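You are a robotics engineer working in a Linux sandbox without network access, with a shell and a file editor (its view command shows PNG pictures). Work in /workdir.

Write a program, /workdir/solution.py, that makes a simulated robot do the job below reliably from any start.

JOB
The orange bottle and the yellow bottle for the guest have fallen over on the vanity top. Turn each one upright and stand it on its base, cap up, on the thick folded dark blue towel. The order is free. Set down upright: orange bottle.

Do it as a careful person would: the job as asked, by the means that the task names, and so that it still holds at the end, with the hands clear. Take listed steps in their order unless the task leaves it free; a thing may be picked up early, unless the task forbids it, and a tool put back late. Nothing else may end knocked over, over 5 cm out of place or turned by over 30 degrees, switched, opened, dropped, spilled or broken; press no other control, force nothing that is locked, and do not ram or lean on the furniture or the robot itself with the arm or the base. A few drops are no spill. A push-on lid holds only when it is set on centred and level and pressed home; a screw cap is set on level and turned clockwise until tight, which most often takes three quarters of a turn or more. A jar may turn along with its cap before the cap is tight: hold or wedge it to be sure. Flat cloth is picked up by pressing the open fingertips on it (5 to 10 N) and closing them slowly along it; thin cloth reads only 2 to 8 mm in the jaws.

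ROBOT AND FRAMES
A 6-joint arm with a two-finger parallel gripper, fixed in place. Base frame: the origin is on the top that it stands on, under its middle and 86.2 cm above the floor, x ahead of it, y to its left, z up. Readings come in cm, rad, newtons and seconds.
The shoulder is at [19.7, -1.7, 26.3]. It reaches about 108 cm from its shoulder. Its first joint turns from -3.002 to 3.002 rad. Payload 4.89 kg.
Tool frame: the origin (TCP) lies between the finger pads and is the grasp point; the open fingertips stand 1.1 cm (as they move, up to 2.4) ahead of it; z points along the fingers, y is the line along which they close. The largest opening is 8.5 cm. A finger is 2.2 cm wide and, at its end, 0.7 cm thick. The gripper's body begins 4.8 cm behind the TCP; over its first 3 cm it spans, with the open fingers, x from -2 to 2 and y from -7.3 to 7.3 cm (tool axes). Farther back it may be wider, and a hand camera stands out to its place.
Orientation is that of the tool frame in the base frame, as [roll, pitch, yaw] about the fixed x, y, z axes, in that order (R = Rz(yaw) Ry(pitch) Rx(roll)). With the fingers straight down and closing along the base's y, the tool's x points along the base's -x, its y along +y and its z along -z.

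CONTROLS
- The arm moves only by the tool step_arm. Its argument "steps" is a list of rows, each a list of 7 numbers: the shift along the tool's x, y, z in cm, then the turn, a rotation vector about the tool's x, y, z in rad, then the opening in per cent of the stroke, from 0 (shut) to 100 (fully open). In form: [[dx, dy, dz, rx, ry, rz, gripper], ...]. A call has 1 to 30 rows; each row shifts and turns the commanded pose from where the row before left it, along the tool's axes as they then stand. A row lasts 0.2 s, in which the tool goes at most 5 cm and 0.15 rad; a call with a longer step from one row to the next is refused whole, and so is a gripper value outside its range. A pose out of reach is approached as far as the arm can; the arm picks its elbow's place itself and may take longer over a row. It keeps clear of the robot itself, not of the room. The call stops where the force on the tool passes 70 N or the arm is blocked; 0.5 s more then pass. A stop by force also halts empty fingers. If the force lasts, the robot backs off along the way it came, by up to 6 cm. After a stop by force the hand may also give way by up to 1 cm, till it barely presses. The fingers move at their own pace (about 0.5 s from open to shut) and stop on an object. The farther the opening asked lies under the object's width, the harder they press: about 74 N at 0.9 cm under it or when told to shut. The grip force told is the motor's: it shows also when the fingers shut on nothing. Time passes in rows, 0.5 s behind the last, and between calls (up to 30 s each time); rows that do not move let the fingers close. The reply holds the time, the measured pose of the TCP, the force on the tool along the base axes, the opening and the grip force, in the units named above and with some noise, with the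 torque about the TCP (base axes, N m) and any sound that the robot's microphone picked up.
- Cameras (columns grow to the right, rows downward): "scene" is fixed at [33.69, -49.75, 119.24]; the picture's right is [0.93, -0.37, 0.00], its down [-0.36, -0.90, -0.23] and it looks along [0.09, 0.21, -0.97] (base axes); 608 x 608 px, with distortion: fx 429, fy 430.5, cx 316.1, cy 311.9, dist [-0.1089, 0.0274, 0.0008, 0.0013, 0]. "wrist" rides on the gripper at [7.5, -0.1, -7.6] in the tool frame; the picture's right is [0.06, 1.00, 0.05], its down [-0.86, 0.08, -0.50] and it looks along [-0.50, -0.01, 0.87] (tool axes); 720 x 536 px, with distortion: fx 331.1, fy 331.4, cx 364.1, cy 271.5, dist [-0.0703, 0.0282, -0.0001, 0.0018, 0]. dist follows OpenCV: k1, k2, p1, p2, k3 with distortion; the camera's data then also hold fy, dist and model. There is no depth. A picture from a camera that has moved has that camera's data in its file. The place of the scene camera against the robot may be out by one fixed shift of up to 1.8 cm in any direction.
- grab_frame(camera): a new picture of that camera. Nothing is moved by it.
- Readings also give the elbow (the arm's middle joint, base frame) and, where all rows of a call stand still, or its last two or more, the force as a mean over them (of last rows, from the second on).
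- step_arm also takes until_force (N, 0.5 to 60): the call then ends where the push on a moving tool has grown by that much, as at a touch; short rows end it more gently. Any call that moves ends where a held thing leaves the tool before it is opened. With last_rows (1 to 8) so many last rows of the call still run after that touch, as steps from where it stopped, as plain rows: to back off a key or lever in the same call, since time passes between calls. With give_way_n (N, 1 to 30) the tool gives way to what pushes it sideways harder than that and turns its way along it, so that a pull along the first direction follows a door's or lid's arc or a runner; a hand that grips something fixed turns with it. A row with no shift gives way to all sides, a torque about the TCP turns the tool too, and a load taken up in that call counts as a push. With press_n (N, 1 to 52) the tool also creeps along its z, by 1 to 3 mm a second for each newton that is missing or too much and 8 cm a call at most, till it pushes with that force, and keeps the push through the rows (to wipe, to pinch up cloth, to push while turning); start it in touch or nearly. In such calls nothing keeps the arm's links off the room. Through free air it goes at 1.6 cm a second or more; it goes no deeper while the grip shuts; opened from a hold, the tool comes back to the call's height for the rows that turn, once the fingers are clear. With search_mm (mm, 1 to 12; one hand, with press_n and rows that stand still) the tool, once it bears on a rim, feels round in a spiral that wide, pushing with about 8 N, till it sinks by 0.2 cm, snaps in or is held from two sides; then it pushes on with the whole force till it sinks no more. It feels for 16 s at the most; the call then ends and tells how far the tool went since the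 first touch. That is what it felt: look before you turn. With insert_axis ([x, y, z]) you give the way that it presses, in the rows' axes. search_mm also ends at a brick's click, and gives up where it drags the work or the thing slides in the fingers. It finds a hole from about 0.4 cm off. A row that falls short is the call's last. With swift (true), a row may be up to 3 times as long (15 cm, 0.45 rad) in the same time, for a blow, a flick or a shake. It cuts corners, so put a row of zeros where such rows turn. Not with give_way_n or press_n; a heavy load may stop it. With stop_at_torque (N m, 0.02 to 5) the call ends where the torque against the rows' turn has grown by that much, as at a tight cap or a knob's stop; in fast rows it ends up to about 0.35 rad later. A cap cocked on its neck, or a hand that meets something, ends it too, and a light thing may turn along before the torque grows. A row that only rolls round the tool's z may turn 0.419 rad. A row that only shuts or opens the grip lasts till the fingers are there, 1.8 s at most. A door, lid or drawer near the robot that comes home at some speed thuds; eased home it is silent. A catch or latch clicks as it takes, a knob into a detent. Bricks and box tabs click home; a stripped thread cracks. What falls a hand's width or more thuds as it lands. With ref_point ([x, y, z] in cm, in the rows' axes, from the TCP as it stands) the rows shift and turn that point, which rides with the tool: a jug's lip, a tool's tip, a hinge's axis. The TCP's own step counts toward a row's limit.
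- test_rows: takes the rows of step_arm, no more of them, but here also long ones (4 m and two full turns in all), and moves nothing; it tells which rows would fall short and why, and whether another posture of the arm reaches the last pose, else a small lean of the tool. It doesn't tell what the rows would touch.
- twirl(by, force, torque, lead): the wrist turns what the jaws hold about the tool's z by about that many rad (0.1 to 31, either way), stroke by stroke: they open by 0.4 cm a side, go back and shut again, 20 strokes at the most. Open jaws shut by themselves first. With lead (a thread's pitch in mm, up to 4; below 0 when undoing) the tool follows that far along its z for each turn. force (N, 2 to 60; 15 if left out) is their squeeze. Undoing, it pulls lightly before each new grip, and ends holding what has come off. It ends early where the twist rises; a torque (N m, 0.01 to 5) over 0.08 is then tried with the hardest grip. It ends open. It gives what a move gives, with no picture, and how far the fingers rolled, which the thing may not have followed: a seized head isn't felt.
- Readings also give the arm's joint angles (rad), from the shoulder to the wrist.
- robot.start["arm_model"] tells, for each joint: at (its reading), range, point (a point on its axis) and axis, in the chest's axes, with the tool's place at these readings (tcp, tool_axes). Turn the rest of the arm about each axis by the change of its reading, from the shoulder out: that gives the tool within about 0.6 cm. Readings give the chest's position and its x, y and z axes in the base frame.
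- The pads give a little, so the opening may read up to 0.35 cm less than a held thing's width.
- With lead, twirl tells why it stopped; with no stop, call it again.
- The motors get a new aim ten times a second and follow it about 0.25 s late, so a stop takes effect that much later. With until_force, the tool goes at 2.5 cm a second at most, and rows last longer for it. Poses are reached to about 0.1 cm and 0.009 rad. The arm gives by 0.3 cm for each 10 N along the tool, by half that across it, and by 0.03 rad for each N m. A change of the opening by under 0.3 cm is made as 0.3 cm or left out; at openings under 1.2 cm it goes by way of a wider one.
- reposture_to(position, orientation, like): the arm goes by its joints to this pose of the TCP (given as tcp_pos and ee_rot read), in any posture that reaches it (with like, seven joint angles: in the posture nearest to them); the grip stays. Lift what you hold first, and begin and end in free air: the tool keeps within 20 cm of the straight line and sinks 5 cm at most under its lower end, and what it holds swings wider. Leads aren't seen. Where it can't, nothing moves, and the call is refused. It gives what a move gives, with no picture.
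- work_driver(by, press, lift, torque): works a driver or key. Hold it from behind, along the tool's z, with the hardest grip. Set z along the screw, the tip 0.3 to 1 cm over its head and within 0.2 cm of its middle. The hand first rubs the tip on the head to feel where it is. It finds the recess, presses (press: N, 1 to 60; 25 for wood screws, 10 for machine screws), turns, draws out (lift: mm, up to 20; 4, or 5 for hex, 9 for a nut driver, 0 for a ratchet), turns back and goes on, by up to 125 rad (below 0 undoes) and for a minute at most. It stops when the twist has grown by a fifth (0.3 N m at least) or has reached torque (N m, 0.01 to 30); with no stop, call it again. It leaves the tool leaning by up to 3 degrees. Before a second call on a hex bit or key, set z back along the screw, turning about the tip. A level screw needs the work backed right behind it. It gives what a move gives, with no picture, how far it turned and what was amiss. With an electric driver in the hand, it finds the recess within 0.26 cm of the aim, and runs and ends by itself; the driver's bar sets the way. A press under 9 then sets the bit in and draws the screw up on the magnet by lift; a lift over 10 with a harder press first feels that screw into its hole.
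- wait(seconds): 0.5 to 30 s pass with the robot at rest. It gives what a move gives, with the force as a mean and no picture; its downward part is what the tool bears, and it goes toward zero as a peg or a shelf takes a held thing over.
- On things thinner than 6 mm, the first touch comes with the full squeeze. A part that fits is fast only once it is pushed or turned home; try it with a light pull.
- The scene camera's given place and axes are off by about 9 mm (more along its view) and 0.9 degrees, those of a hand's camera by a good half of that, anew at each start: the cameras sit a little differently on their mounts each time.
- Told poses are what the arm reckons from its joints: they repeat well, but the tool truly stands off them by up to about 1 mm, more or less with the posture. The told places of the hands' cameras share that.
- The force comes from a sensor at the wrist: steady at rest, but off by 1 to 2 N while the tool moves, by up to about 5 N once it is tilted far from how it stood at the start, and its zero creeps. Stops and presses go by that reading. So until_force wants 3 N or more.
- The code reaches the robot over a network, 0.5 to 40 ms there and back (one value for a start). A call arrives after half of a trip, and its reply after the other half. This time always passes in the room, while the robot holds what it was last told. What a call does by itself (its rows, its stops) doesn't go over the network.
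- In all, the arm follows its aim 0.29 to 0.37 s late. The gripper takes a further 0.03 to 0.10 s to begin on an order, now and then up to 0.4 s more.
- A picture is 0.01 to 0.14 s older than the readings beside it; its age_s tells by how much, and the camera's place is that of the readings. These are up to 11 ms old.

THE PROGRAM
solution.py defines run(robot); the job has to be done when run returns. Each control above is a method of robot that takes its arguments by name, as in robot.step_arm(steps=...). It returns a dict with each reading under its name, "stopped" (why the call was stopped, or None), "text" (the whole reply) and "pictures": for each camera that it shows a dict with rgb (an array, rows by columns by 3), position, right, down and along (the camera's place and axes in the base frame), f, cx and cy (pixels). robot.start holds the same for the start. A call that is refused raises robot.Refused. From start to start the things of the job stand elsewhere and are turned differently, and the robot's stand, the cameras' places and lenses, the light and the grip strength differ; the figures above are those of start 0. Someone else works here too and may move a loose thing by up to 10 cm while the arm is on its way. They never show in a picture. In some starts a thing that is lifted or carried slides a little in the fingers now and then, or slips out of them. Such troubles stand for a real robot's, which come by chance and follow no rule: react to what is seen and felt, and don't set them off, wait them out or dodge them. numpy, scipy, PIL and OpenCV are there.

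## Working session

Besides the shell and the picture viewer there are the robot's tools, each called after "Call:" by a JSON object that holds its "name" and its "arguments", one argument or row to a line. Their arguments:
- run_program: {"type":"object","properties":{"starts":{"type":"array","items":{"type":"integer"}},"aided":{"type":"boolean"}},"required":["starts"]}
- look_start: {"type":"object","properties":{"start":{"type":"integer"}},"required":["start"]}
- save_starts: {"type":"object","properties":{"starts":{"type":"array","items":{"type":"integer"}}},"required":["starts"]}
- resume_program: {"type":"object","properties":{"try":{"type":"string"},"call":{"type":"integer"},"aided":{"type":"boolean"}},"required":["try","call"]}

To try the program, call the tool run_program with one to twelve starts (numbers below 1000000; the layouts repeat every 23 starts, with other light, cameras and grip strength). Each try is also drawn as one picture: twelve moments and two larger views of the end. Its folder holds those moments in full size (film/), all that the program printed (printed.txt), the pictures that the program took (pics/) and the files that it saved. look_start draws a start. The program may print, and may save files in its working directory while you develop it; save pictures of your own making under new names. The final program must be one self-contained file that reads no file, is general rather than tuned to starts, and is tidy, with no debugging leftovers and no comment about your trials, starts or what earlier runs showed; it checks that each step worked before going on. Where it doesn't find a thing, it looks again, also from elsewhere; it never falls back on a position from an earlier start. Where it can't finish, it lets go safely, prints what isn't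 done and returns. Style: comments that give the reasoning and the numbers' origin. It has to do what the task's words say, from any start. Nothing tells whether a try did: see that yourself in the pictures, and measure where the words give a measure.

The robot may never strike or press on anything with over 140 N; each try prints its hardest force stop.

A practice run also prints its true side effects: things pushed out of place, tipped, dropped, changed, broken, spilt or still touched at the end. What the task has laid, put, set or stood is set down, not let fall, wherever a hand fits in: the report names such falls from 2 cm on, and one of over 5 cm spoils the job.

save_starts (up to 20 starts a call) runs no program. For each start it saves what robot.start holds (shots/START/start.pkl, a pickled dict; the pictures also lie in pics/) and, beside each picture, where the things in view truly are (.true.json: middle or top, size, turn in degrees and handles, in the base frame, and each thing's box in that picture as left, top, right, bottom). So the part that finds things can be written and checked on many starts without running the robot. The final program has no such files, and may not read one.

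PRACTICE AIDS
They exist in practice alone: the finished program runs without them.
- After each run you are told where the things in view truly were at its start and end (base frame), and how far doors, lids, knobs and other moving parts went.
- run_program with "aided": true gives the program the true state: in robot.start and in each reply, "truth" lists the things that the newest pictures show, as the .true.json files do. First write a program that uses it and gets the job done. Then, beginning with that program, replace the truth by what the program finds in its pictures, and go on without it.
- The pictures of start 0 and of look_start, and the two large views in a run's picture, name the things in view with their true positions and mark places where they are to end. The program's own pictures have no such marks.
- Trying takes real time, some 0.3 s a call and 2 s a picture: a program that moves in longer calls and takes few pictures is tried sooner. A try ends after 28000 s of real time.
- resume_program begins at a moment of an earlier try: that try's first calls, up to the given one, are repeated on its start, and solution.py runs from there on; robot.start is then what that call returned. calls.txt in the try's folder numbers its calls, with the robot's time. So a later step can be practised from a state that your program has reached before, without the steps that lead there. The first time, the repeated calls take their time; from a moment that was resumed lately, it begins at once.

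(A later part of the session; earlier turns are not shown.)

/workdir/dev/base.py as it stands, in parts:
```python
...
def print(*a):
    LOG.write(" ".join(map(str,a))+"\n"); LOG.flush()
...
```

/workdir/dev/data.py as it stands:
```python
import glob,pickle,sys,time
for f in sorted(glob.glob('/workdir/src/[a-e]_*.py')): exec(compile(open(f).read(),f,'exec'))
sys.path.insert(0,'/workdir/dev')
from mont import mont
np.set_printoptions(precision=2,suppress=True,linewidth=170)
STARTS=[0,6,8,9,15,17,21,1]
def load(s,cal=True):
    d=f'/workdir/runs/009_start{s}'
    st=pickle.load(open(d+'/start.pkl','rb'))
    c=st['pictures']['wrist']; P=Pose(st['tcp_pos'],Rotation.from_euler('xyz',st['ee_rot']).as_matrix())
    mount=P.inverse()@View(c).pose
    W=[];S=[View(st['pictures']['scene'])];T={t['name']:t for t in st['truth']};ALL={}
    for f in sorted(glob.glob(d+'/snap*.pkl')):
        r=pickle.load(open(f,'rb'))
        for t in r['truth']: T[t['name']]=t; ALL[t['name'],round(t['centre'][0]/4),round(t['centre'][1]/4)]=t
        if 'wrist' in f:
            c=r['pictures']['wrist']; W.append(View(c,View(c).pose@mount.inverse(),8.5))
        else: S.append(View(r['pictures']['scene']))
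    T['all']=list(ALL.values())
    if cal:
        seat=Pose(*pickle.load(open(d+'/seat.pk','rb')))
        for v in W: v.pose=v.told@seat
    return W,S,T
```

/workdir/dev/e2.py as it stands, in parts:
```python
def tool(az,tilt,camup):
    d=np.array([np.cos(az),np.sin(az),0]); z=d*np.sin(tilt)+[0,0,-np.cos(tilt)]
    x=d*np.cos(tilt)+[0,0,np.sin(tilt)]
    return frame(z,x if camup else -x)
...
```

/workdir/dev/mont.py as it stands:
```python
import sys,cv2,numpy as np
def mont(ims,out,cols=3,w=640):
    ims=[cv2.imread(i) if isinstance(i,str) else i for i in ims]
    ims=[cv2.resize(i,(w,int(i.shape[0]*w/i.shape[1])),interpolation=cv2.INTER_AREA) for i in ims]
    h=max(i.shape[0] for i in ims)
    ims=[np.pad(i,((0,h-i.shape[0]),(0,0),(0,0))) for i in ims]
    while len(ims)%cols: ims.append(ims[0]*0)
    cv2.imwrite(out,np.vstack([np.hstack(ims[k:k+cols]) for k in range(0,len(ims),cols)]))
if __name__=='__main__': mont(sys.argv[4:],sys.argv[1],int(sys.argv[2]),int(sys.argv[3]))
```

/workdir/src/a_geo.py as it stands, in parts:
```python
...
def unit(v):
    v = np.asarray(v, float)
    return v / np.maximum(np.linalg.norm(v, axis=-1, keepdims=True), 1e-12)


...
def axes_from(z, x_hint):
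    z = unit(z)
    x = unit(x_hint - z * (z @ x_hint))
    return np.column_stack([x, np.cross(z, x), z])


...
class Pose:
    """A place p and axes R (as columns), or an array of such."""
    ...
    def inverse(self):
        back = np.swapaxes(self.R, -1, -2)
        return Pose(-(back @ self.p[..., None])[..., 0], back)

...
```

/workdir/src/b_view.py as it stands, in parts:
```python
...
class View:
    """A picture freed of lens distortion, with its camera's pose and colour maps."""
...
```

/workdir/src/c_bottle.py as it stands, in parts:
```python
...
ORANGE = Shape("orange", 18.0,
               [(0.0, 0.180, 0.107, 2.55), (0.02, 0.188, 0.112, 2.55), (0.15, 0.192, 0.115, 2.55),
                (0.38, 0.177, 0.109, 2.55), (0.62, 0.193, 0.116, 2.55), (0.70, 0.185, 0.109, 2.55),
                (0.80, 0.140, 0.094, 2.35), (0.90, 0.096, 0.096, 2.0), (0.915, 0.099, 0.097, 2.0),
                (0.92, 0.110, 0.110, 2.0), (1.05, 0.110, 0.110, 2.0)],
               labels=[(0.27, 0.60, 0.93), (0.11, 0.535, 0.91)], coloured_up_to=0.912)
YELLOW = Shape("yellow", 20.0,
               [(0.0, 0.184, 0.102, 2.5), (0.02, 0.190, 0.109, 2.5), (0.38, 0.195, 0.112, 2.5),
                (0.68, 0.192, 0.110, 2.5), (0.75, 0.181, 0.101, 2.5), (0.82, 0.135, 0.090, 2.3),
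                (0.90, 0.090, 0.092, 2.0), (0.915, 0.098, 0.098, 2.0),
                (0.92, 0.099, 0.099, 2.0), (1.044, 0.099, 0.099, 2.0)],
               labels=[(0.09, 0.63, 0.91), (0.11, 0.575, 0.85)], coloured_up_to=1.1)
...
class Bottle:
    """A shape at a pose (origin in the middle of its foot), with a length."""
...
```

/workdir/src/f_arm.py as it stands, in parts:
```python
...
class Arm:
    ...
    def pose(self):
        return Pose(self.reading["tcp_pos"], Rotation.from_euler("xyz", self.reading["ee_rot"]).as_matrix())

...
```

View /workdir/tmp/a.png

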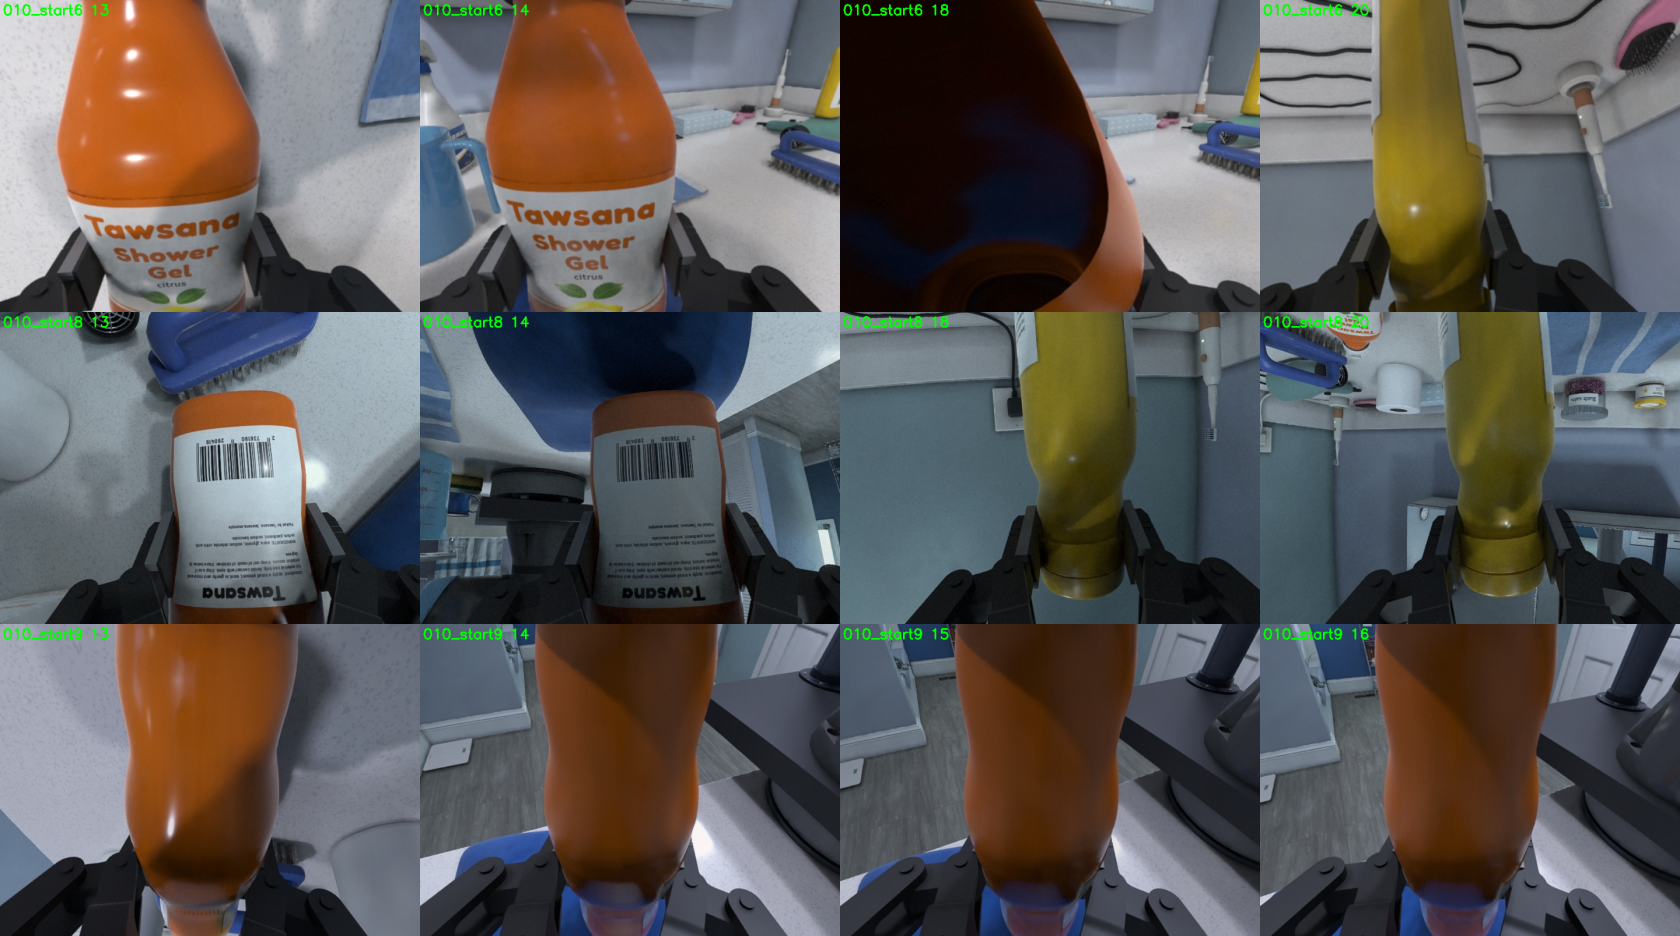

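```bash
cd /workdir && ls runs/010_start8/film runs/008_start14 runs/007_start14 | tr '\n' ' '; cat dev/e4.py; grep -v "^move\|^grip" runs/008_start14/log.txt | cut -c1-170 | head -50
```

```text
runs/007_start14: calls.txt film film.png log.txt pics printed.txt snap00_scene.pkl snap01_wrist.pkl solution.py  runs/008_start14: calls.txt film film.png log.txt pics printed.txt snap00_scene.pkl snap01_wrist.pkl solution.py  runs/010_start8/film: 00_0s.png 01_6s.png 02_17s.png 03_24s.png 04_49s.png 05_59s.png 06_77s.png 07_89s.png 08_100s.png 09_106s.png 10_121s.png 11_137s.png def run(robot):
    a=A(robot); a.g=0
    t=a.truth['folded hand towel']; T=np.array(t['centre']); C=np.array(t['corners']); top=t['top_z']
    e=[C[1]-C[0],C[3]-C[0]]; U=unit(max(e,key=np.linalg.norm)*[1,1,0]); U*=np.sign(U[1]); V=np.cross(U,[0,0,1])
    print(t,U,V)
    T[2]=top+2.4
    a.move(T+[10,0,25])
    for name,pts,R in (('u',[(u,0) for u in np.arange(-10,10.1,1)],frame([0,0,-1],-V)),('v',[(0,v) for v in np.arange(-7,7.1,1)],frame([0,0,-1],U))):
        a.move(T+U*pts[0][0]+V*pts[0][1]+[0,0,4],R)
        a.move(T+U*pts[0][0]+V*pts[0][1]+[0,0,1],R)
        f0=np.array(robot.wait(seconds=1.5)['mean force'])
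        for u,v in pts:
            p,R1=a.pose()
            g=T+U*u+V*v
            way=[np.r_[p[:2],T[2]+1],g+[0,0,1],g+[0,0,.5],g+[0,0,-2]]+[g+[0,0,-2]]*7
            rows=[]
            for w in way:
                rows.append([*map(float,R1.T@(w-p)),0,0,0,0]);p=w
            r=a.upd(robot.step_arm(steps=rows[:5]))
            if r['stopped']: return
            r=a.upd(robot.wait(seconds=.6))
            d=a.pose()[0]-T; f=np.array(r['mean force'])-f0
            print('RES %5.1f %5.1f %5.2f  F %5.2f %5.2f %5.2f'%(d@U,d@V,d[2],f@U,f@V,f[2]),a.truth['folded hand towel']['centre'],a.truth['folded hand towel']['corners'][0])
            if (u,v) in((0,0),(3,0)): a.snap()
        a.move(a.pose()[0]+[0,0,5],R)
        print(np.array(robot.wait(seconds=1.5)['mean force'])-f0)
RES  6.0  0.0   0  F1.5 z-1.0 F3.6 z-2.1 F4.1 z-2.6 F9.8 z-3.1 F24.9 z-3.7 F11.6 z-3.3(0 -1 z-3.3)(3 1 z-2.6)(3 8 z-2.6)(4 8 z-2.6)(4 8 z-2.6)(4 8 z-2.6) 1.4
RES  6.0  0.0   0  F1.1 z-1.0 F1.7 z-1.9 F3.3 z-2.5 F8.9 z-3.1 F21.8 z-3.7 F9.7 z-3.3(0 0 z-3.3)(3 2 z-2.7)(3 2 z-2.7)(3 2 z-2.7)(3 2 z-2.7)(3 2 z-2.7) 1.4
RES -6.0  0.0   0  F0.9 z-1.0 F2.3 z-2.0 F4.0 z-2.5 F8.6 z-3.1 F21.5 z-3.6 F10.8 z-3.3(0 0 z-3.3)(-4 -1 z-2.6)(-4 -1 z-2.6)(-4 -1 z-2.6)(-4 -1 z-2.6)(-4 -1 z-2.6) 1.2
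RES -6.0  3.0   0  F-0.2 z-0.9 F1.3 z-1.9 F2.6 z-2.5 F8.6 z-3.1 F21.8 z-3.6 F10.4 z-3.2(1 0 z-3.2)(-2 -3 z-2.6)(-2 -3 z-2.6)(-2 -3 z-2.6)(-2 -3 z-2.6)(-2 -3 z-2.6) 1.1
RES  6.0  3.0   0  F0.2 z-1.0 F0.9 z-2.1 F3.8 z-2.6 F11.6 z-3.2 F28.3 z-3.7 F13.3 z-3.3(1 1 z-3.3)(2 -3 z-2.6)(2 -3 z-2.6)(2 -3 z-2.6)(2 -3 z-2.6)(2 -3 z-2.6) 1.1
RES  6.0 -3.0   0  F0.2 z-1.0 F2.1 z-2.0 F4.2 z-2.6 F10.0 z-3.1 F26.9 z-3.7 F12.8 z-3.3(1 0 z-3.3)(-1 4 z-2.6)(-1 4 z-2.6)(-1 4 z-2.6)(-1 4 z-2.6)(-1 4 z-2.6) 1.0
RES -6.0 -3.0   0  F1.2 z-1.0 F2.1 z-2.0 F4.7 z-2.6 F9.5 z-3.1 F26.1 z-3.7 F14.5 z-3.3(1 0 z-3.3)(-7 3 z-2.6)(-7 3 z-2.6)(-7 3 z-2.6)(-7 3 z-2.6)(-7 3 z-2.6) 0.9
RES  0.0  0.0   0  F-0.6 z-1.0 F0.7 z-2.0 F3.1 z-2.5 F9.1 z-3.1 F24.0 z-3.6 F10.8 z-3.2(1 -1 z-3.2)(1 1 z-2.6)(1 1 z-2.6)(1 1 z-2.6)(1 1 z-2.6)(1 1 z-2.6) 0.9
RES  0.0  3.0   0  F-0.2 z-1.0 F1.2 z-2.0 F3.8 z-2.5 F10.1 z-3.1 F26.7 z-3.7 F13.6 z-3.3(0 0 z-3.3)(4 -3 z-2.6)(4 -3 z-2.6)(4 -3 z-2.6)(4 -3 z-2.6)(4 -3 z-2.6) 0.9
RES  0.0 -3.0   0  F0.4 z-1.0 F1.4 z-2.0 F4.0 z-2.6 F12.2 z-3.2 F26.1 z-3.6 F14.0 z-3.3(0 0 z-3.3)(-1 2 z-2.5)(-1 2 z-2.5)(-1 2 z-2.5)(-1 2 z-2.5)(-1 2 z-2.5) 0.9
```

View /workdir/runs/010_start8/film.png

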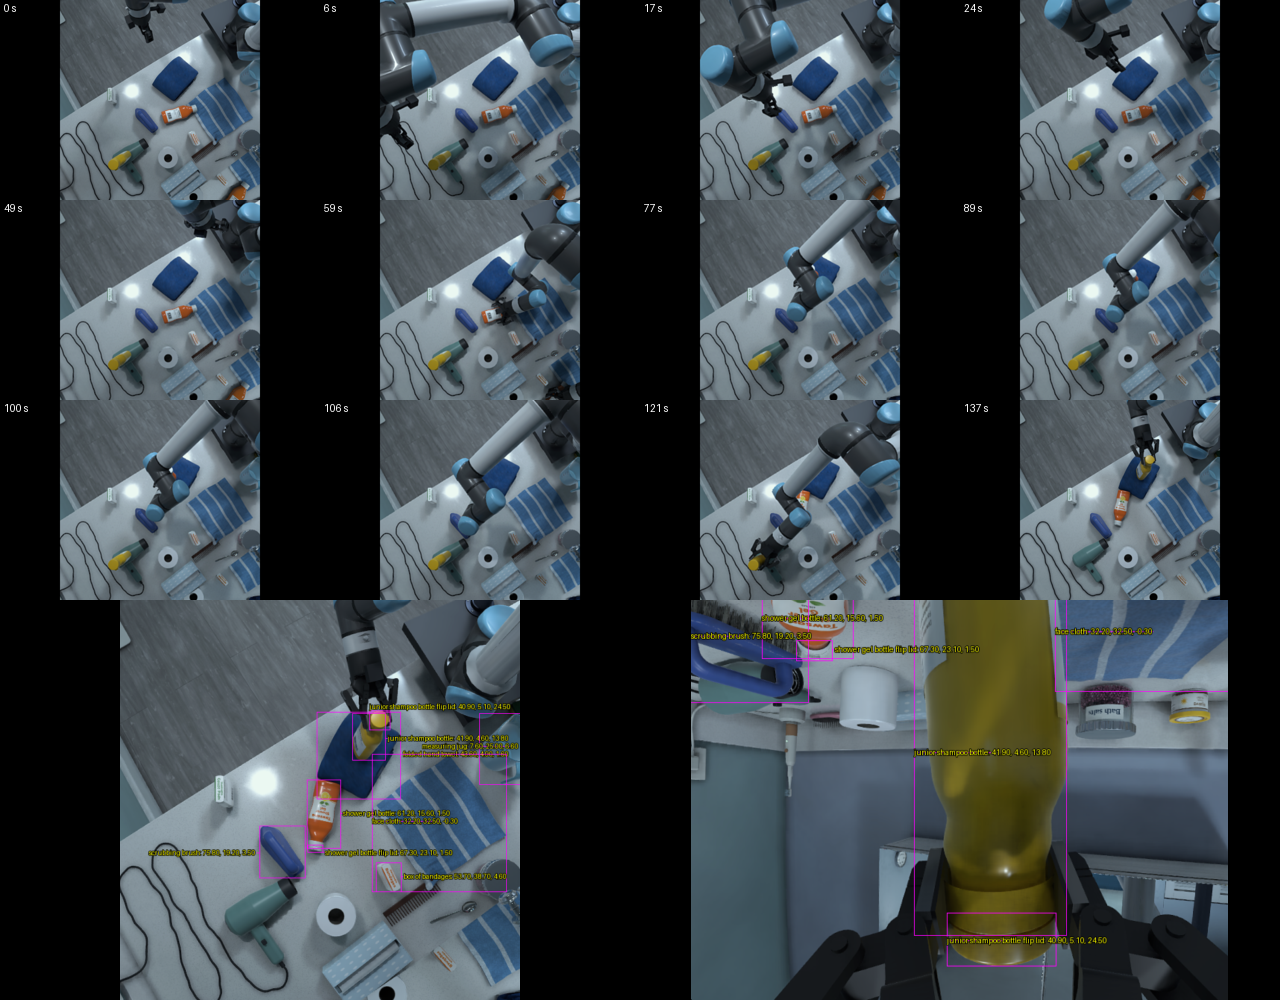

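```bash
cd /workdir && cat > dev/rn.py <<'E'
exec(open('/workdir/dev/data.py').read())
NAMES={'orange':'shower gel bottle','yellow':'junior shampoo bottle'}
def snaps(run):
    d='/workdir/runs/'+run;rs=sorted(glob.glob(d+'/room*.pkl'))
    seat=Pose(*pickle.load(open(rs[0],'rb'))['seat']) if rs else Pose(np.zeros(3),np.eye(3))
    def get(n):
        r=pickle.load(open(d+'/snap%03d.pkl'%n,'rb'));rd=r['reading'];tool=Pose(rd['tcp_pos'],Rotation.from_euler('xyz',rd['ee_rot']).as_matrix())
        if 'wrist' in r['pictures']: v=View(r['pictures']['wrist'],tool,rd['gripper_width']);v.pose=v.told@seat
        else: v=View(r['pictures']['scene']);v.tool=tool
        v.T={t['name']:t for t in r.get('truth') or []};v.rd=rd;return v
    return get,len(glob.glob(d+'/snap*.pkl'))
def tb(T,sh):
    n=NAMES[sh.colour]
    if n not in T or n+' flip lid' not in T: return None
    b=T[n];l=T[n+' flip lid'];c=np.array(b['centre']);z=unit(np.array(l['centre'])-c)
    return Bottle(sh,Pose(c-z*b['size'][2]/2,axes_from(z,np.array(l['axis']))),b['size'][2])
E
python - <<'E'
exec(open('/workdir/dev/rn.py').read())
for run in ('010_start6','010_start8','010_start9','010_start15'):
    get,N=snaps(run)
    for n in range(12,N):
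        v=get(n)
        for sh in (ORANGE,YELLOW):
            b=tb(v.T,sh)
            if b and np.linalg.norm(b.middle-v.tool.p)<12 and v.rd['gripper_width']<7:
                h=b.pose.inverse()@v.tool;print(run,n,sh.colour,v.rd['t'],h.p,'h %.3f tilt %.1f'%(h.p[2]/b.length,np.degrees(np.arcsin(-h.R[2,2]))),v.rd['gripper_width'],v.rd['finger_force'],v.rd['ft_torque'])
E
grep -A4 "confirm.*yellow" runs/010_start8/log.txt | cut -c1-150
```

```text
010_start6 13 orange 66.0 [0.03 0.44 7.38] h 0.405 tilt 2.4 6.47 40.7 [-0.01, -0.07, -0.01]
010_start6 14 orange 74.8 [-0.11  0.68  7.32] h 0.402 tilt -1.8 6.45 39.7 [-0.15, 0.01, -0.19]
010_start6 15 orange 77.8 [-0.09  0.71  7.32] h 0.402 tilt -1.6 6.45 39.7 [-0.18, 0.01, -0.21]
010_start6 16 orange 80.8 [-0.08  0.61  7.24] h 0.398 tilt -2.1 6.45 40.3 [-0.2, 0.02, -0.22]
010_start6 17 orange 83.6 [-0.09  0.69  7.26] h 0.399 tilt -1.5 6.45 40.3 [-0.12, -0.01, -0.18]
010_start6 20 yellow 127.3 [ 0.18 -0.14 16.52] h 0.818 tilt 39.3 4.53 40.6 [-0.01, 0.1, -0.03]
010_start8 13 orange 63.5 [-0.08 -0.57  7.64] h 0.418 tilt 42.6 6.53 46.3 [-0.09, -0.1, -0.07]
010_start8 14 orange 79.3 [ 0.05 -0.48  7.67] h 0.419 tilt 42.6 6.53 46.4 [-0.1, -0.07, 0.2]
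010_start8 15 orange 81.8 [ 0.07 -0.46  7.63] h 0.417 tilt 42.6 6.53 46.4 [-0.12, 0.02, 0.16]
010_start8 18 yellow 124.3 [-0.73 -0.25 19.35] h 0.953 tilt 19.7 4.15 46.3 [-0.11, 0.18, -0.26]
010_start8 19 yellow 134.4 [-0.8  -0.13 19.52] h 0.962 tilt 22.4 4.15 46.6 [-0.29, -0.09, -0.29]
010_start8 20 yellow 137.4 [-0.72 -0.06 19.5 ] h 0.960 tilt 22.5 4.15 46.7 [-0.01, -0.1, -0.15]
010_start9 13 orange 65.2 [ 0.44 -0.04  7.53] h 0.402 tilt 16.2 4.15 66.4 [0.1, -0.05, 0.01]
010_start9 14 orange 72.1 [ 0.41 -0.04  7.48] h 0.400 tilt 16.4 4.15 65.6 [-0.01, 0.02, -0.08]
010_start9 15 orange 74.9 [ 0.39 -0.02  7.48] h 0.400 tilt 16.3 4.15 65.9 [0.01, 0.0, -0.12]
010_start9 16 orange 77.5 [ 0.45 -0.01  7.47] h 0.400 tilt 16.7 4.15 65.7 [0.01, 0.02, -0.2]
010_start15 13 orange 67.0 [-0.01 -0.67  7.13] h 0.392 tilt 22.0 6.47 65.6 [-0.06, 0.06, -0.01]
010_start15 14 orange 73.3 [ 0.07 -0.68  7.19] h 0.395 tilt 22.4 6.47 65.8 [0.18, -0.27, -0.42]
010_start15 15 orange 77.7 [-0.02 -0.72  7.16] h 0.393 tilt 22.8 6.47 65.9 [0.39, -0.22, -0.6]
 115.1 confirm (0.1s) yellow mid[89.49 30.17 17.88] ax[0.05 0.   1.  ] lean 2.7 L 20.1 | err[-0.21 -0.03  0.28] ax[ 3.22  0.2  -0.06] truelean 0.5 L 2
 119.6     #70 step_arm 19 {'until_force': 7} [89.42, 30.11, 22.71] F [-3.5, 0.7, 2.8] w 8.53 0.20 q [ 0.16  0.96  1.45  3.62  1.43 -0.07] 
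 121.2     #71 step_arm 3  [89.41, 30.11, 22.76] F [-3.28, 0.55, 2.99] w 4.80 46.30 q [ 0.15  0.96  1.45  3.63  1.43 -0.07] 
 123.2     #72 step_arm 7  [89.43, 30.13, 26.8] F [-3.4, 0.6, 4.2] w 4.15 46.20 q [ 0.16  0.9   1.45  3.57  1.43 -0.07] 
 124.3     #73 wait 0 {'seconds': 0.5} [89.43, 30.12, 26.8] F [-3.08, 0.7, 4.68] w 4.15 46.30 q [ 0.15  0.9   1.45  3.57  1.43 -0.07] 
```

```bash
cd /workdir && cat build.sh && wc -l src/*.py dev/hook.py && cat src/a_geo.py src/b_view.py
```

```text
#!/bin/bash
cd /workdir; if [ "$1" = final ]; then cat src/*.py > solution.py; else cat src/*.py dev/hook.py $2 > solution.py; fi; python -m py_compile solution.py
  161 src/a_geo.py
  216 src/b_view.py
  286 src/c_bottle.py
  204 src/d_room.py
  196 src/e_plan.py
   89 src/f_arm.py
  216 src/g_job.py
   60 dev/hook.py
 1428 total
"""Stand the orange and the yellow bottle upright on the folded dark blue towel.

The hand camera surveys the vanity top. The survey pictures calibrate that
camera, give a height map of whatever stands about, and show the towel and the
bottles, whose outlines are fitted with a shape model. Each bottle, lying or
standing, is then gripped, turned upright, pressed into the soft towel to make
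itself a seat, and let go. Every step is checked by grip, force or picture, and
a bottle that has moved, slipped or leans is looked for and taken again.

Lengths are in cm, angles in rad, forces in N; places are in the base frame.
"""
import copy
import itertools
from dataclasses import dataclass

import cv2
import numpy as np
from scipy import ndimage
from scipy.interpolate import PchipInterpolator
from scipy.optimize import least_squares
from scipy.spatial import cKDTree
from scipy.spatial.distance import cdist
from scipy.spatial.transform import Rotation

UP = np.array([0.0, 0.0, 1.0])
DEG = np.pi / 180
OPEN = 8.5  # the gripper's largest opening


# ---------------------------------------------------------------- geometry

def unit(v):
    v = np.asarray(v, float)
    return v / np.maximum(np.linalg.norm(v, axis=-1, keepdims=True), 1e-12)


def level(v):
    """The horizontal part of a vector."""
    return np.asarray(v, float) * [1, 1, 0]


def heading(angle):
    return np.stack([np.cos(angle), np.sin(angle), np.zeros_like(angle)], axis=-1)


def turn(rotvec):
    return Rotation.from_rotvec(np.array(rotvec, float)).as_matrix()


def turn_vector(matrix):
    return Rotation.from_matrix(np.array(matrix)).as_rotvec()


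def turn_between(a, b):
    """The smallest rotation vector that takes direction a to direction b."""
    axis = np.cross(a, b)
    return unit(axis) * np.arctan2(np.linalg.norm(axis), a @ b)


def axes_from(z, x_hint):
    z = unit(z)
    x = unit(x_hint - z * (z @ x_hint))
    return np.column_stack([x, np.cross(z, x), z])


def grid_of(*ranges):
    return np.stack(np.meshgrid(*ranges, indexing="ij"), axis=-1).astype(float)


class Pose:
    """A place p and axes R (as columns), or an array of such."""

    def __init__(self, p, R):
        shape = np.broadcast_shapes(np.shape(p)[:-1], np.shape(R)[:-2])
        self.p = np.broadcast_to(np.asarray(p, float), shape + (3,))
        self.R = np.broadcast_to(np.asarray(R, float), shape + (3, 3))

    @staticmethod
    def join(poses):
        return Pose(np.concatenate([pose.p.reshape(-1, 3) for pose in poses]),
                    np.concatenate([pose.R.reshape(-1, 3, 3) for pose in poses]))

    def __len__(self):
        return len(self.p)

    def __getitem__(self, k):
        return Pose(self.p[k], self.R[k])

    def __matmul__(self, other):
        return Pose(self.p + (self.R @ other.p[..., None])[..., 0], self.R @ other.R)

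    def inverse(self):
        back = np.swapaxes(self.R, -1, -2)
        return Pose(-(back @ self.p[..., None])[..., 0], back)

    def apply(self, points):
        return points @ np.swapaxes(self.R, -1, -2) + (self.p if self.p.ndim == 1 else self.p[:, None])

    def shifted(self, by):
        return Pose(self.p + by, self.R)

    def backed(self, by):
        return self.shifted(-by * self.R[..., 2])

    def off(self, other):
        """Distance and angle to another pose."""
        return np.linalg.norm(other.p - self.p), np.linalg.norm(turn_vector(self.R.T @ other.R))


# -------------------------------------------------------------- kinematics

# Link sizes as robot.start["arm_model"] gives them.
HUB = np.array([6.0, 0.0, 26.3])  # where the first two joint axes cross
UPPER_ARM, FOREARM, WRIST_SIDE, WRIST_LINK, TOOL_LENGTH = 42.5, 39.2, 13.4, 10.0, 24.2
# The six moving joints' ranges from the same model, less a margin. The fifth
# is kept positive, so that the wrist never passes through its singular pose.
JOINT_LOW = np.array([-2.94, -1.63, 0.12, -1.12, 0.15, -3.03])
JOINT_HIGH = np.array([2.94, 1.93, 2.83, 4.73, 2.94, 3.03])


def joints_for(poses):
    """Joint angles (elbow up) for each tool pose; NaN where it is out of reach."""
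    p, R = poses.p.reshape(-1, 3), poses.R.reshape(-1, 3, 3)
    x, y, z = R[:, :, 0], R[:, :, 1], R[:, :, 2]
    wrist = p - TOOL_LENGTH * z - HUB
    with np.errstate(invalid="ignore"):
        q1 = np.arctan2(wrist[:, 1], wrist[:, 0]) - np.arcsin(WRIST_SIDE / np.hypot(wrist[:, 0], wrist[:, 1]))
        out = np.column_stack([np.cos(q1), np.sin(q1), 0 * q1])
        side = np.cross(UP, out)
        link = unit(np.cross(z, side))
        reach = ((wrist - WRIST_LINK * link) * out).sum(1)
        rise = wrist[:, 2] - WRIST_LINK * link[:, 2]
        q3 = np.arccos((reach ** 2 + rise ** 2 - UPPER_ARM ** 2 - FOREARM ** 2) / (2 * UPPER_ARM * FOREARM))
        q2 = np.arctan2(reach, rise) - np.arctan2(FOREARM * np.sin(q3), UPPER_ARM + FOREARM * np.cos(q3))
        q4 = q2 + q3 + np.arctan2(link[:, 2], (link * out).sum(1))
        q4 = (q4 + 1.33) % (2 * np.pi) - 1.33  # wrapped in the gap of that joint's range
        q5 = np.arccos((z * side).sum(1))
        q6 = np.arctan2((link * y).sum(1), -(link * x).sum(1))
        q = np.column_stack([q1, q2, q3, q4, q5, q6])
        q[~((q > JOINT_LOW) & (q < JOINT_HIGH)).all(1)] = np.nan
    return q


def skeleton(q):
    """For rows of joint angles: the arm's side axis, elbow, forearm end, wrist and tool axes."""
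    q1, q2, q3, q4, q5, q6 = (q[:, k, None] for k in range(6))
    out = np.cos(q1) * [1, 0, 0] + np.sin(q1) * [0, 1, 0]
    side = np.cross(UP, out)
    elbow = HUB + UPPER_ARM * (np.sin(q2) * out + np.cos(q2) * UP)
    cuff = elbow + FOREARM * (np.sin(q2 + q3) * out + np.cos(q2 + q3) * UP)
    link = np.cos(q4 - q2 - q3) * out + np.sin(q4 - q2 - q3) * UP
    wrist = cuff + WRIST_SIDE * side + WRIST_LINK * link
    z = np.sin(q5) * np.cross(side, link) + np.cos(q5) * side
    x = -np.cos(q6) * link - np.sin(q6) * np.cross(z, link)
    return side, elbow, cuff, wrist, np.stack([x, np.cross(z, x), z], axis=2)


def poses_at(q):
    _, _, _, wrist, R = skeleton(q)
    return Pose(wrist + TOOL_LENGTH * R[:, :, 2], R)


# ---------------------------------------------------------------- pictures

def finger_tip(width):
    """How far the fingertips stand ahead of the TCP: they swing from 2.4 (shut) to 1.1 (open)."""
    return 2.4 - 1.3 * (width / OPEN) ** 2


def finger_boxes(width):
    """Corners (low, high) of boxes round the +y finger in the tool frame, at an opening."""
    inner, tip = width / 2, finger_tip(width)
    return [((-1.1, inner, tip - 3.8), (1.1, inner + 0.9, tip)),
            ((-1.4, inner, tip - 5.9), (1.4, inner + 2.6, tip - 3.6)),
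            ((-2.0, 0.0, -8.0), (2.0, 6.3 + width / 8.5, -4.8))]


class View:
    """A picture freed of lens distortion, with its camera's pose and colour maps."""

    def __init__(self, picture, tool=None, width=None):
        rgb = np.ascontiguousarray(picture["rgb"], np.uint8)
        lens = np.array([[picture["f"], 0, picture["cx"]],
                         [0, picture.get("fy", picture["f"]), picture["cy"]], [0, 0, 1]], float)
        border = 20  # straightening the barrel distortion pushes the rim outward
        self.K = lens + [[0, 0, border], [0, 0, border], [0, 0, 0]]
        self.size = (rgb.shape[1] + 2 * border, rgb.shape[0] + 2 * border)
        dist = np.asarray(picture.get("dist", np.zeros(5)), float)
        mx, my = cv2.initUndistortRectifyMap(lens, dist, None, self.K, self.size, cv2.CV_32FC1)
        self.rgb = cv2.remap(rgb, mx, my, cv2.INTER_CUBIC, borderMode=cv2.BORDER_REPLICATE)
        clear = ((mx > 2) & (my > 2) & (mx < rgb.shape[1] - 3) & (my < rgb.shape[0] - 3)).astype(np.uint8)
        self.told = Pose(picture["position"], axes_from(picture["along"], np.asarray(picture["right"], float)))
        self.pose = self.told
        self.tool = tool
        if tool is not None:
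            self._blank_fingers(clear, width)
        self.clear = clear > 0  # pixels that show the room
        self._maps = {}

    def _blank_fingers(self, clear, width):
        """The fingers are the dark, grey pixels near where the fingers must be."""
        near = np.zeros_like(clear)
        for (low, high), sign in itertools.product(finger_boxes(width), (1, -1)):
            corners = np.array(list(itertools.product(*zip(np.subtract(low, 0.7), np.add(high, 0.7)))))
            uv, depth = self.project(self.tool.apply(corners * [1, sign, 1]))
            cv2.fillConvexPoly(near, cv2.convexHull(uv[depth > 0.3].astype(np.int32)), 1)
        smooth = cv2.blur(self.rgb, (3, 3)).astype(int)
        grey = (np.ptp(smooth, axis=2) < 0.3 * smooth.max(2) + 8) & (smooth.max(2) < 110)
        fingers = cv2.morphologyEx(near * grey, cv2.MORPH_OPEN, np.ones((7, 7), np.uint8))  # not cords or shadows
        fingers = cv2.morphologyEx(fingers, cv2.MORPH_CLOSE, np.ones((31, 31), np.uint8))  # with the pads' light edges
        clear[cv2.dilate(fingers, np.ones((7, 7), np.uint8)) > 0] = 0

    def project(self, points):
        local = (points - self.pose.p) @ self.pose.R
        depth = local[..., 2]
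        return local[..., :2] / np.maximum(depth, 0.3)[..., None] * self.K[[0, 1], [0, 1]] + self.K[:2, 2], depth

    def local_rays(self, uv):
        flat = (np.asarray(uv, float) - self.K[:2, 2]) / self.K[[0, 1], [0, 1]]
        return np.concatenate([flat, np.ones_like(flat[..., :1])], axis=-1)

    def at_height(self, uv, z):
        """Where the rays through these pixels meet the level z."""
        rays = self.local_rays(uv) @ self.pose.R.T
        return self.pose.p + rays * ((z - self.pose.p[2]) / np.minimum(rays[..., 2], -1e-3))[..., None]

    def sample(self, image, uv):
        """The image at these pixels, interpolated; zero outside the picture."""
        return ndimage.map_coordinates(image, [uv[..., 1], uv[..., 0]], order=1, output=np.float32)

    def shows(self, uv, depth):
        return (depth > 1.5) & (self.sample(self.clear.view(np.uint8), uv) > 0.99)

    def balanced(self):
        """The picture with the colour cast taken out; the white top comes to about 1."""
        if "balanced" not in self._maps:
            rgb = cv2.GaussianBlur(self.rgb.astype(np.float32), (0, 0), 0.8)
            some = rgb[::4, ::4][self.clear[::4, ::4]]
            some = some[(np.ptp(some, axis=1) < 0.3 * some.max(1)) & (some.max(1) < 250)]
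            white = np.full(3, 160.0)
            if len(some) > 100:
                white = np.median(some[some.min(1) >= np.percentile(some.min(1), 75)], axis=0)
            self._maps["balanced"] = (rgb / np.maximum(white, 20)).astype(np.float32)
        return self._maps["balanced"]

    def colour(self, name):
        """Mask of the pixels that have one of COLOURS."""
        if name not in self._maps:
            hue, saturation, value = cv2.split(cv2.cvtColor(self.balanced(), cv2.COLOR_RGB2HSV))
            low, high, least = COLOURS[name]
            chroma = saturation * value * ((hue > low) & (hue < high) & (saturation > least))
            # A blurred edge lies where the colour has fallen to half, whatever is behind it.
            mask = (chroma > 0.09) & (chroma > 0.5 * cv2.dilate(chroma, np.ones((5, 5), np.uint8)))
            self._maps[name] = cv2.morphologyEx(mask.astype(np.uint8), cv2.MORPH_OPEN, np.ones((3, 3), np.uint8))
        return self._maps[name]

    def blueness(self):
        """The saturation of blue pixels, zero for all others."""
        hue, saturation, value = cv2.split(cv2.cvtColor(self.balanced(), cv2.COLOR_RGB2HSV))
        return saturation * ((hue > 205) & (hue < 240) & (value > 0.1))


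# Hue range (degrees) and least saturation, as measured in balanced pictures.
COLOURS = {"orange": (8, 37, 0.55), "yellow": (40, 66, 0.55)}


def calibrate(views):
    """The small pose by which the hand camera sits off its told place.

    Rays to one feature from two survey poses meet only if the camera's seat is
    right, and the hand is turned differently for each picture.
    """
    sift, matcher = cv2.SIFT_create(1200, contrastThreshold=0.015), cv2.BFMatcher()
    found = []
    for view in views:
        inner = cv2.erode(view.clear.astype(np.uint8), np.ones((15, 15), np.uint8))
        found.append(sift.detectAndCompute(cv2.cvtColor(view.rgb, cv2.COLOR_RGB2GRAY), inner))

    def miss(seat, a, b, rays_a, rays_b):
        pose_a, pose_b = a.told @ seat, b.told @ seat
        base = unit(pose_b.p - pose_a.p)
        ra, rb = rays_a @ pose_a.R.T, rays_b @ pose_b.R.T
        na, nb = np.cross(base, ra), np.cross(base, rb)
        return a.K[0, 0] * (na * rb).sum(1) / np.sqrt((na ** 2).sum(1) + (nb ** 2).sum(1) + 1e-9)  # pixels

    def seat_of(x):
        return Pose(x[:3], turn(x[3:]))

    pairs = []
    for i, j in itertools.combinations(range(len(views)), 2):
        (keys_a, marks_a), (keys_b, marks_b) = found[i], found[j]
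        if len(keys_a) < 10 or len(keys_b) < 10:
            continue
        good = [m for m, n in matcher.knnMatch(marks_a, marks_b, k=2) if m.distance < 0.75 * n.distance]
        if len(good) >= 10:
            rays_a = unit(views[i].local_rays([keys_a[m.queryIdx].pt for m in good]))
            rays_b = unit(views[j].local_rays([keys_b[m.trainIdx].pt for m in good]))
            sane = np.abs(miss(seat_of(np.zeros(6)), views[i], views[j], rays_a, rays_b)) < 12
            pairs.append((views[i], views[j], rays_a[sane], rays_b[sane]))
    spread = np.array([0.4] * 3 + [0.5 * DEG] * 3)  # the told error of the camera's place and axes
    x = np.zeros(6)
    for softness in (2.0, 0.4):
        x = least_squares(lambda y: np.concatenate([miss(seat_of(y), *pair) for pair in pairs] + [0.3 * y / spread]),
                          x, x_scale=spread, loss="cauchy", f_scale=softness).x
    return seat_of(x)


def height_image(view, others):
    """Height at every second pixel (NaN if unsure), by sweeping level planes through neighbouring views."""
    half = np.array([[0.5, 0, -0.25], [0, 0.5, -0.25], [0, 0, 1]])
    size = (view.size[0] // 2, view.size[1] // 2)

    def small(v):
        rgb = cv2.resize(v.rgb, size, interpolation=cv2.INTER_AREA).astype(np.float32)
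        # Mostly the blue channel: it also parts yellow and orange from white.
        grey = rgb @ np.float32([0.2, 0.3, 0.5])
        return grey - grey.mean(), cv2.erode(cv2.resize(v.clear.astype(np.uint8), size), np.ones((9, 9), np.uint8))

    def mean(image):
        return cv2.blur(image, (7, 7))

    def plane_to_image(v, z):
        return half @ v.K @ v.pose.R.T @ np.column_stack([[1, 0, 0], [0, 1, 0], z * UP - v.pose.p])

    heights = np.arange(-4.0, 32.0, 0.75)
    own, own_clear = small(view)
    own_mean = mean(own)
    own_var = mean(own * own) - own_mean ** 2
    smalls = [small(other) for other in others]
    score = np.zeros((len(heights),) + own.shape, np.float32)
    for k, z in enumerate(heights):
        back = np.linalg.inv(plane_to_image(view, z))
        total, count = np.zeros_like(own), np.zeros_like(own)
        for other, (image, clear) in zip(others, smalls):
            warp = plane_to_image(other, z) @ back
            moved = cv2.warpPerspective(image, warp, size, flags=cv2.INTER_LINEAR | cv2.WARP_INVERSE_MAP)
            seen = cv2.warpPerspective(clear, warp, size, flags=cv2.INTER_NEAREST | cv2.WARP_INVERSE_MAP)
            moved_mean = mean(moved)
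            spread = np.sqrt((own_var + 1) * (np.maximum(mean(moved * moved) - moved_mean ** 2, 0) + 1))
            total += seen * np.maximum((mean(own * moved) - own_mean * moved_mean) / spread, 0)
            count += seen
        score[k] = total / np.maximum(count, 2)  # one neighbour alone is no proof
    best = score.argmax(0)
    peak = score.max(0)
    rival = np.where(np.abs(np.arange(len(heights))[:, None, None] - best) > 4, score, 0).max(0)
    sure = (own_clear > 0) & (peak > 0.7) & (peak - rival > 0.12) & (best > 0) & (best < len(heights) - 1)
    # True surfaces give connected patches of like height; false matches give specks.
    patches = np.where(sure, best, -9).astype(np.int16)
    cv2.filterSpeckles(patches, -9, 25, 1)
    v, u = np.nonzero(patches >= 0)
    k = best[v, u]
    below, at, above = score[k - 1, v, u], score[k, v, u], score[k + 1, v, u]
    z = np.full(own.shape, np.nan)
    z[v, u] = heights[k] + 0.75 * (above - below) / (2 * (2 * at - above - below) + 1e-6)
    return z


def surface_points(views):
    """Points on the things in view, kept where other views agree rather than see through them."""
    images = []
    for view in views:
        others = sorted((v for v in views if v is not view), key=lambda v: np.linalg.norm(v.pose.p - view.pose.p))
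        images.append(height_image(view, others[:4]))
    kept = []
    for view, image in zip(views, images):
        v, u = np.nonzero(np.isfinite(image))
        points = view.at_height(np.column_stack([u, v]) * 2 + 0.5, image[v, u])
        votes = np.zeros(len(points))
        for other, other_image in zip(views, images):
            if other is not view:
                uv = (other.project(points)[0] - 0.5) / 2
                z = ndimage.map_coordinates(other_image, [uv[:, 1], uv[:, 0]], order=0, cval=np.nan)
                votes += np.abs(z - points[:, 2]) < 1.0
                votes -= 0.7 * (z < points[:, 2] - 4)
        kept.append(points[votes >= 1])
    return np.concatenate(kept)
```

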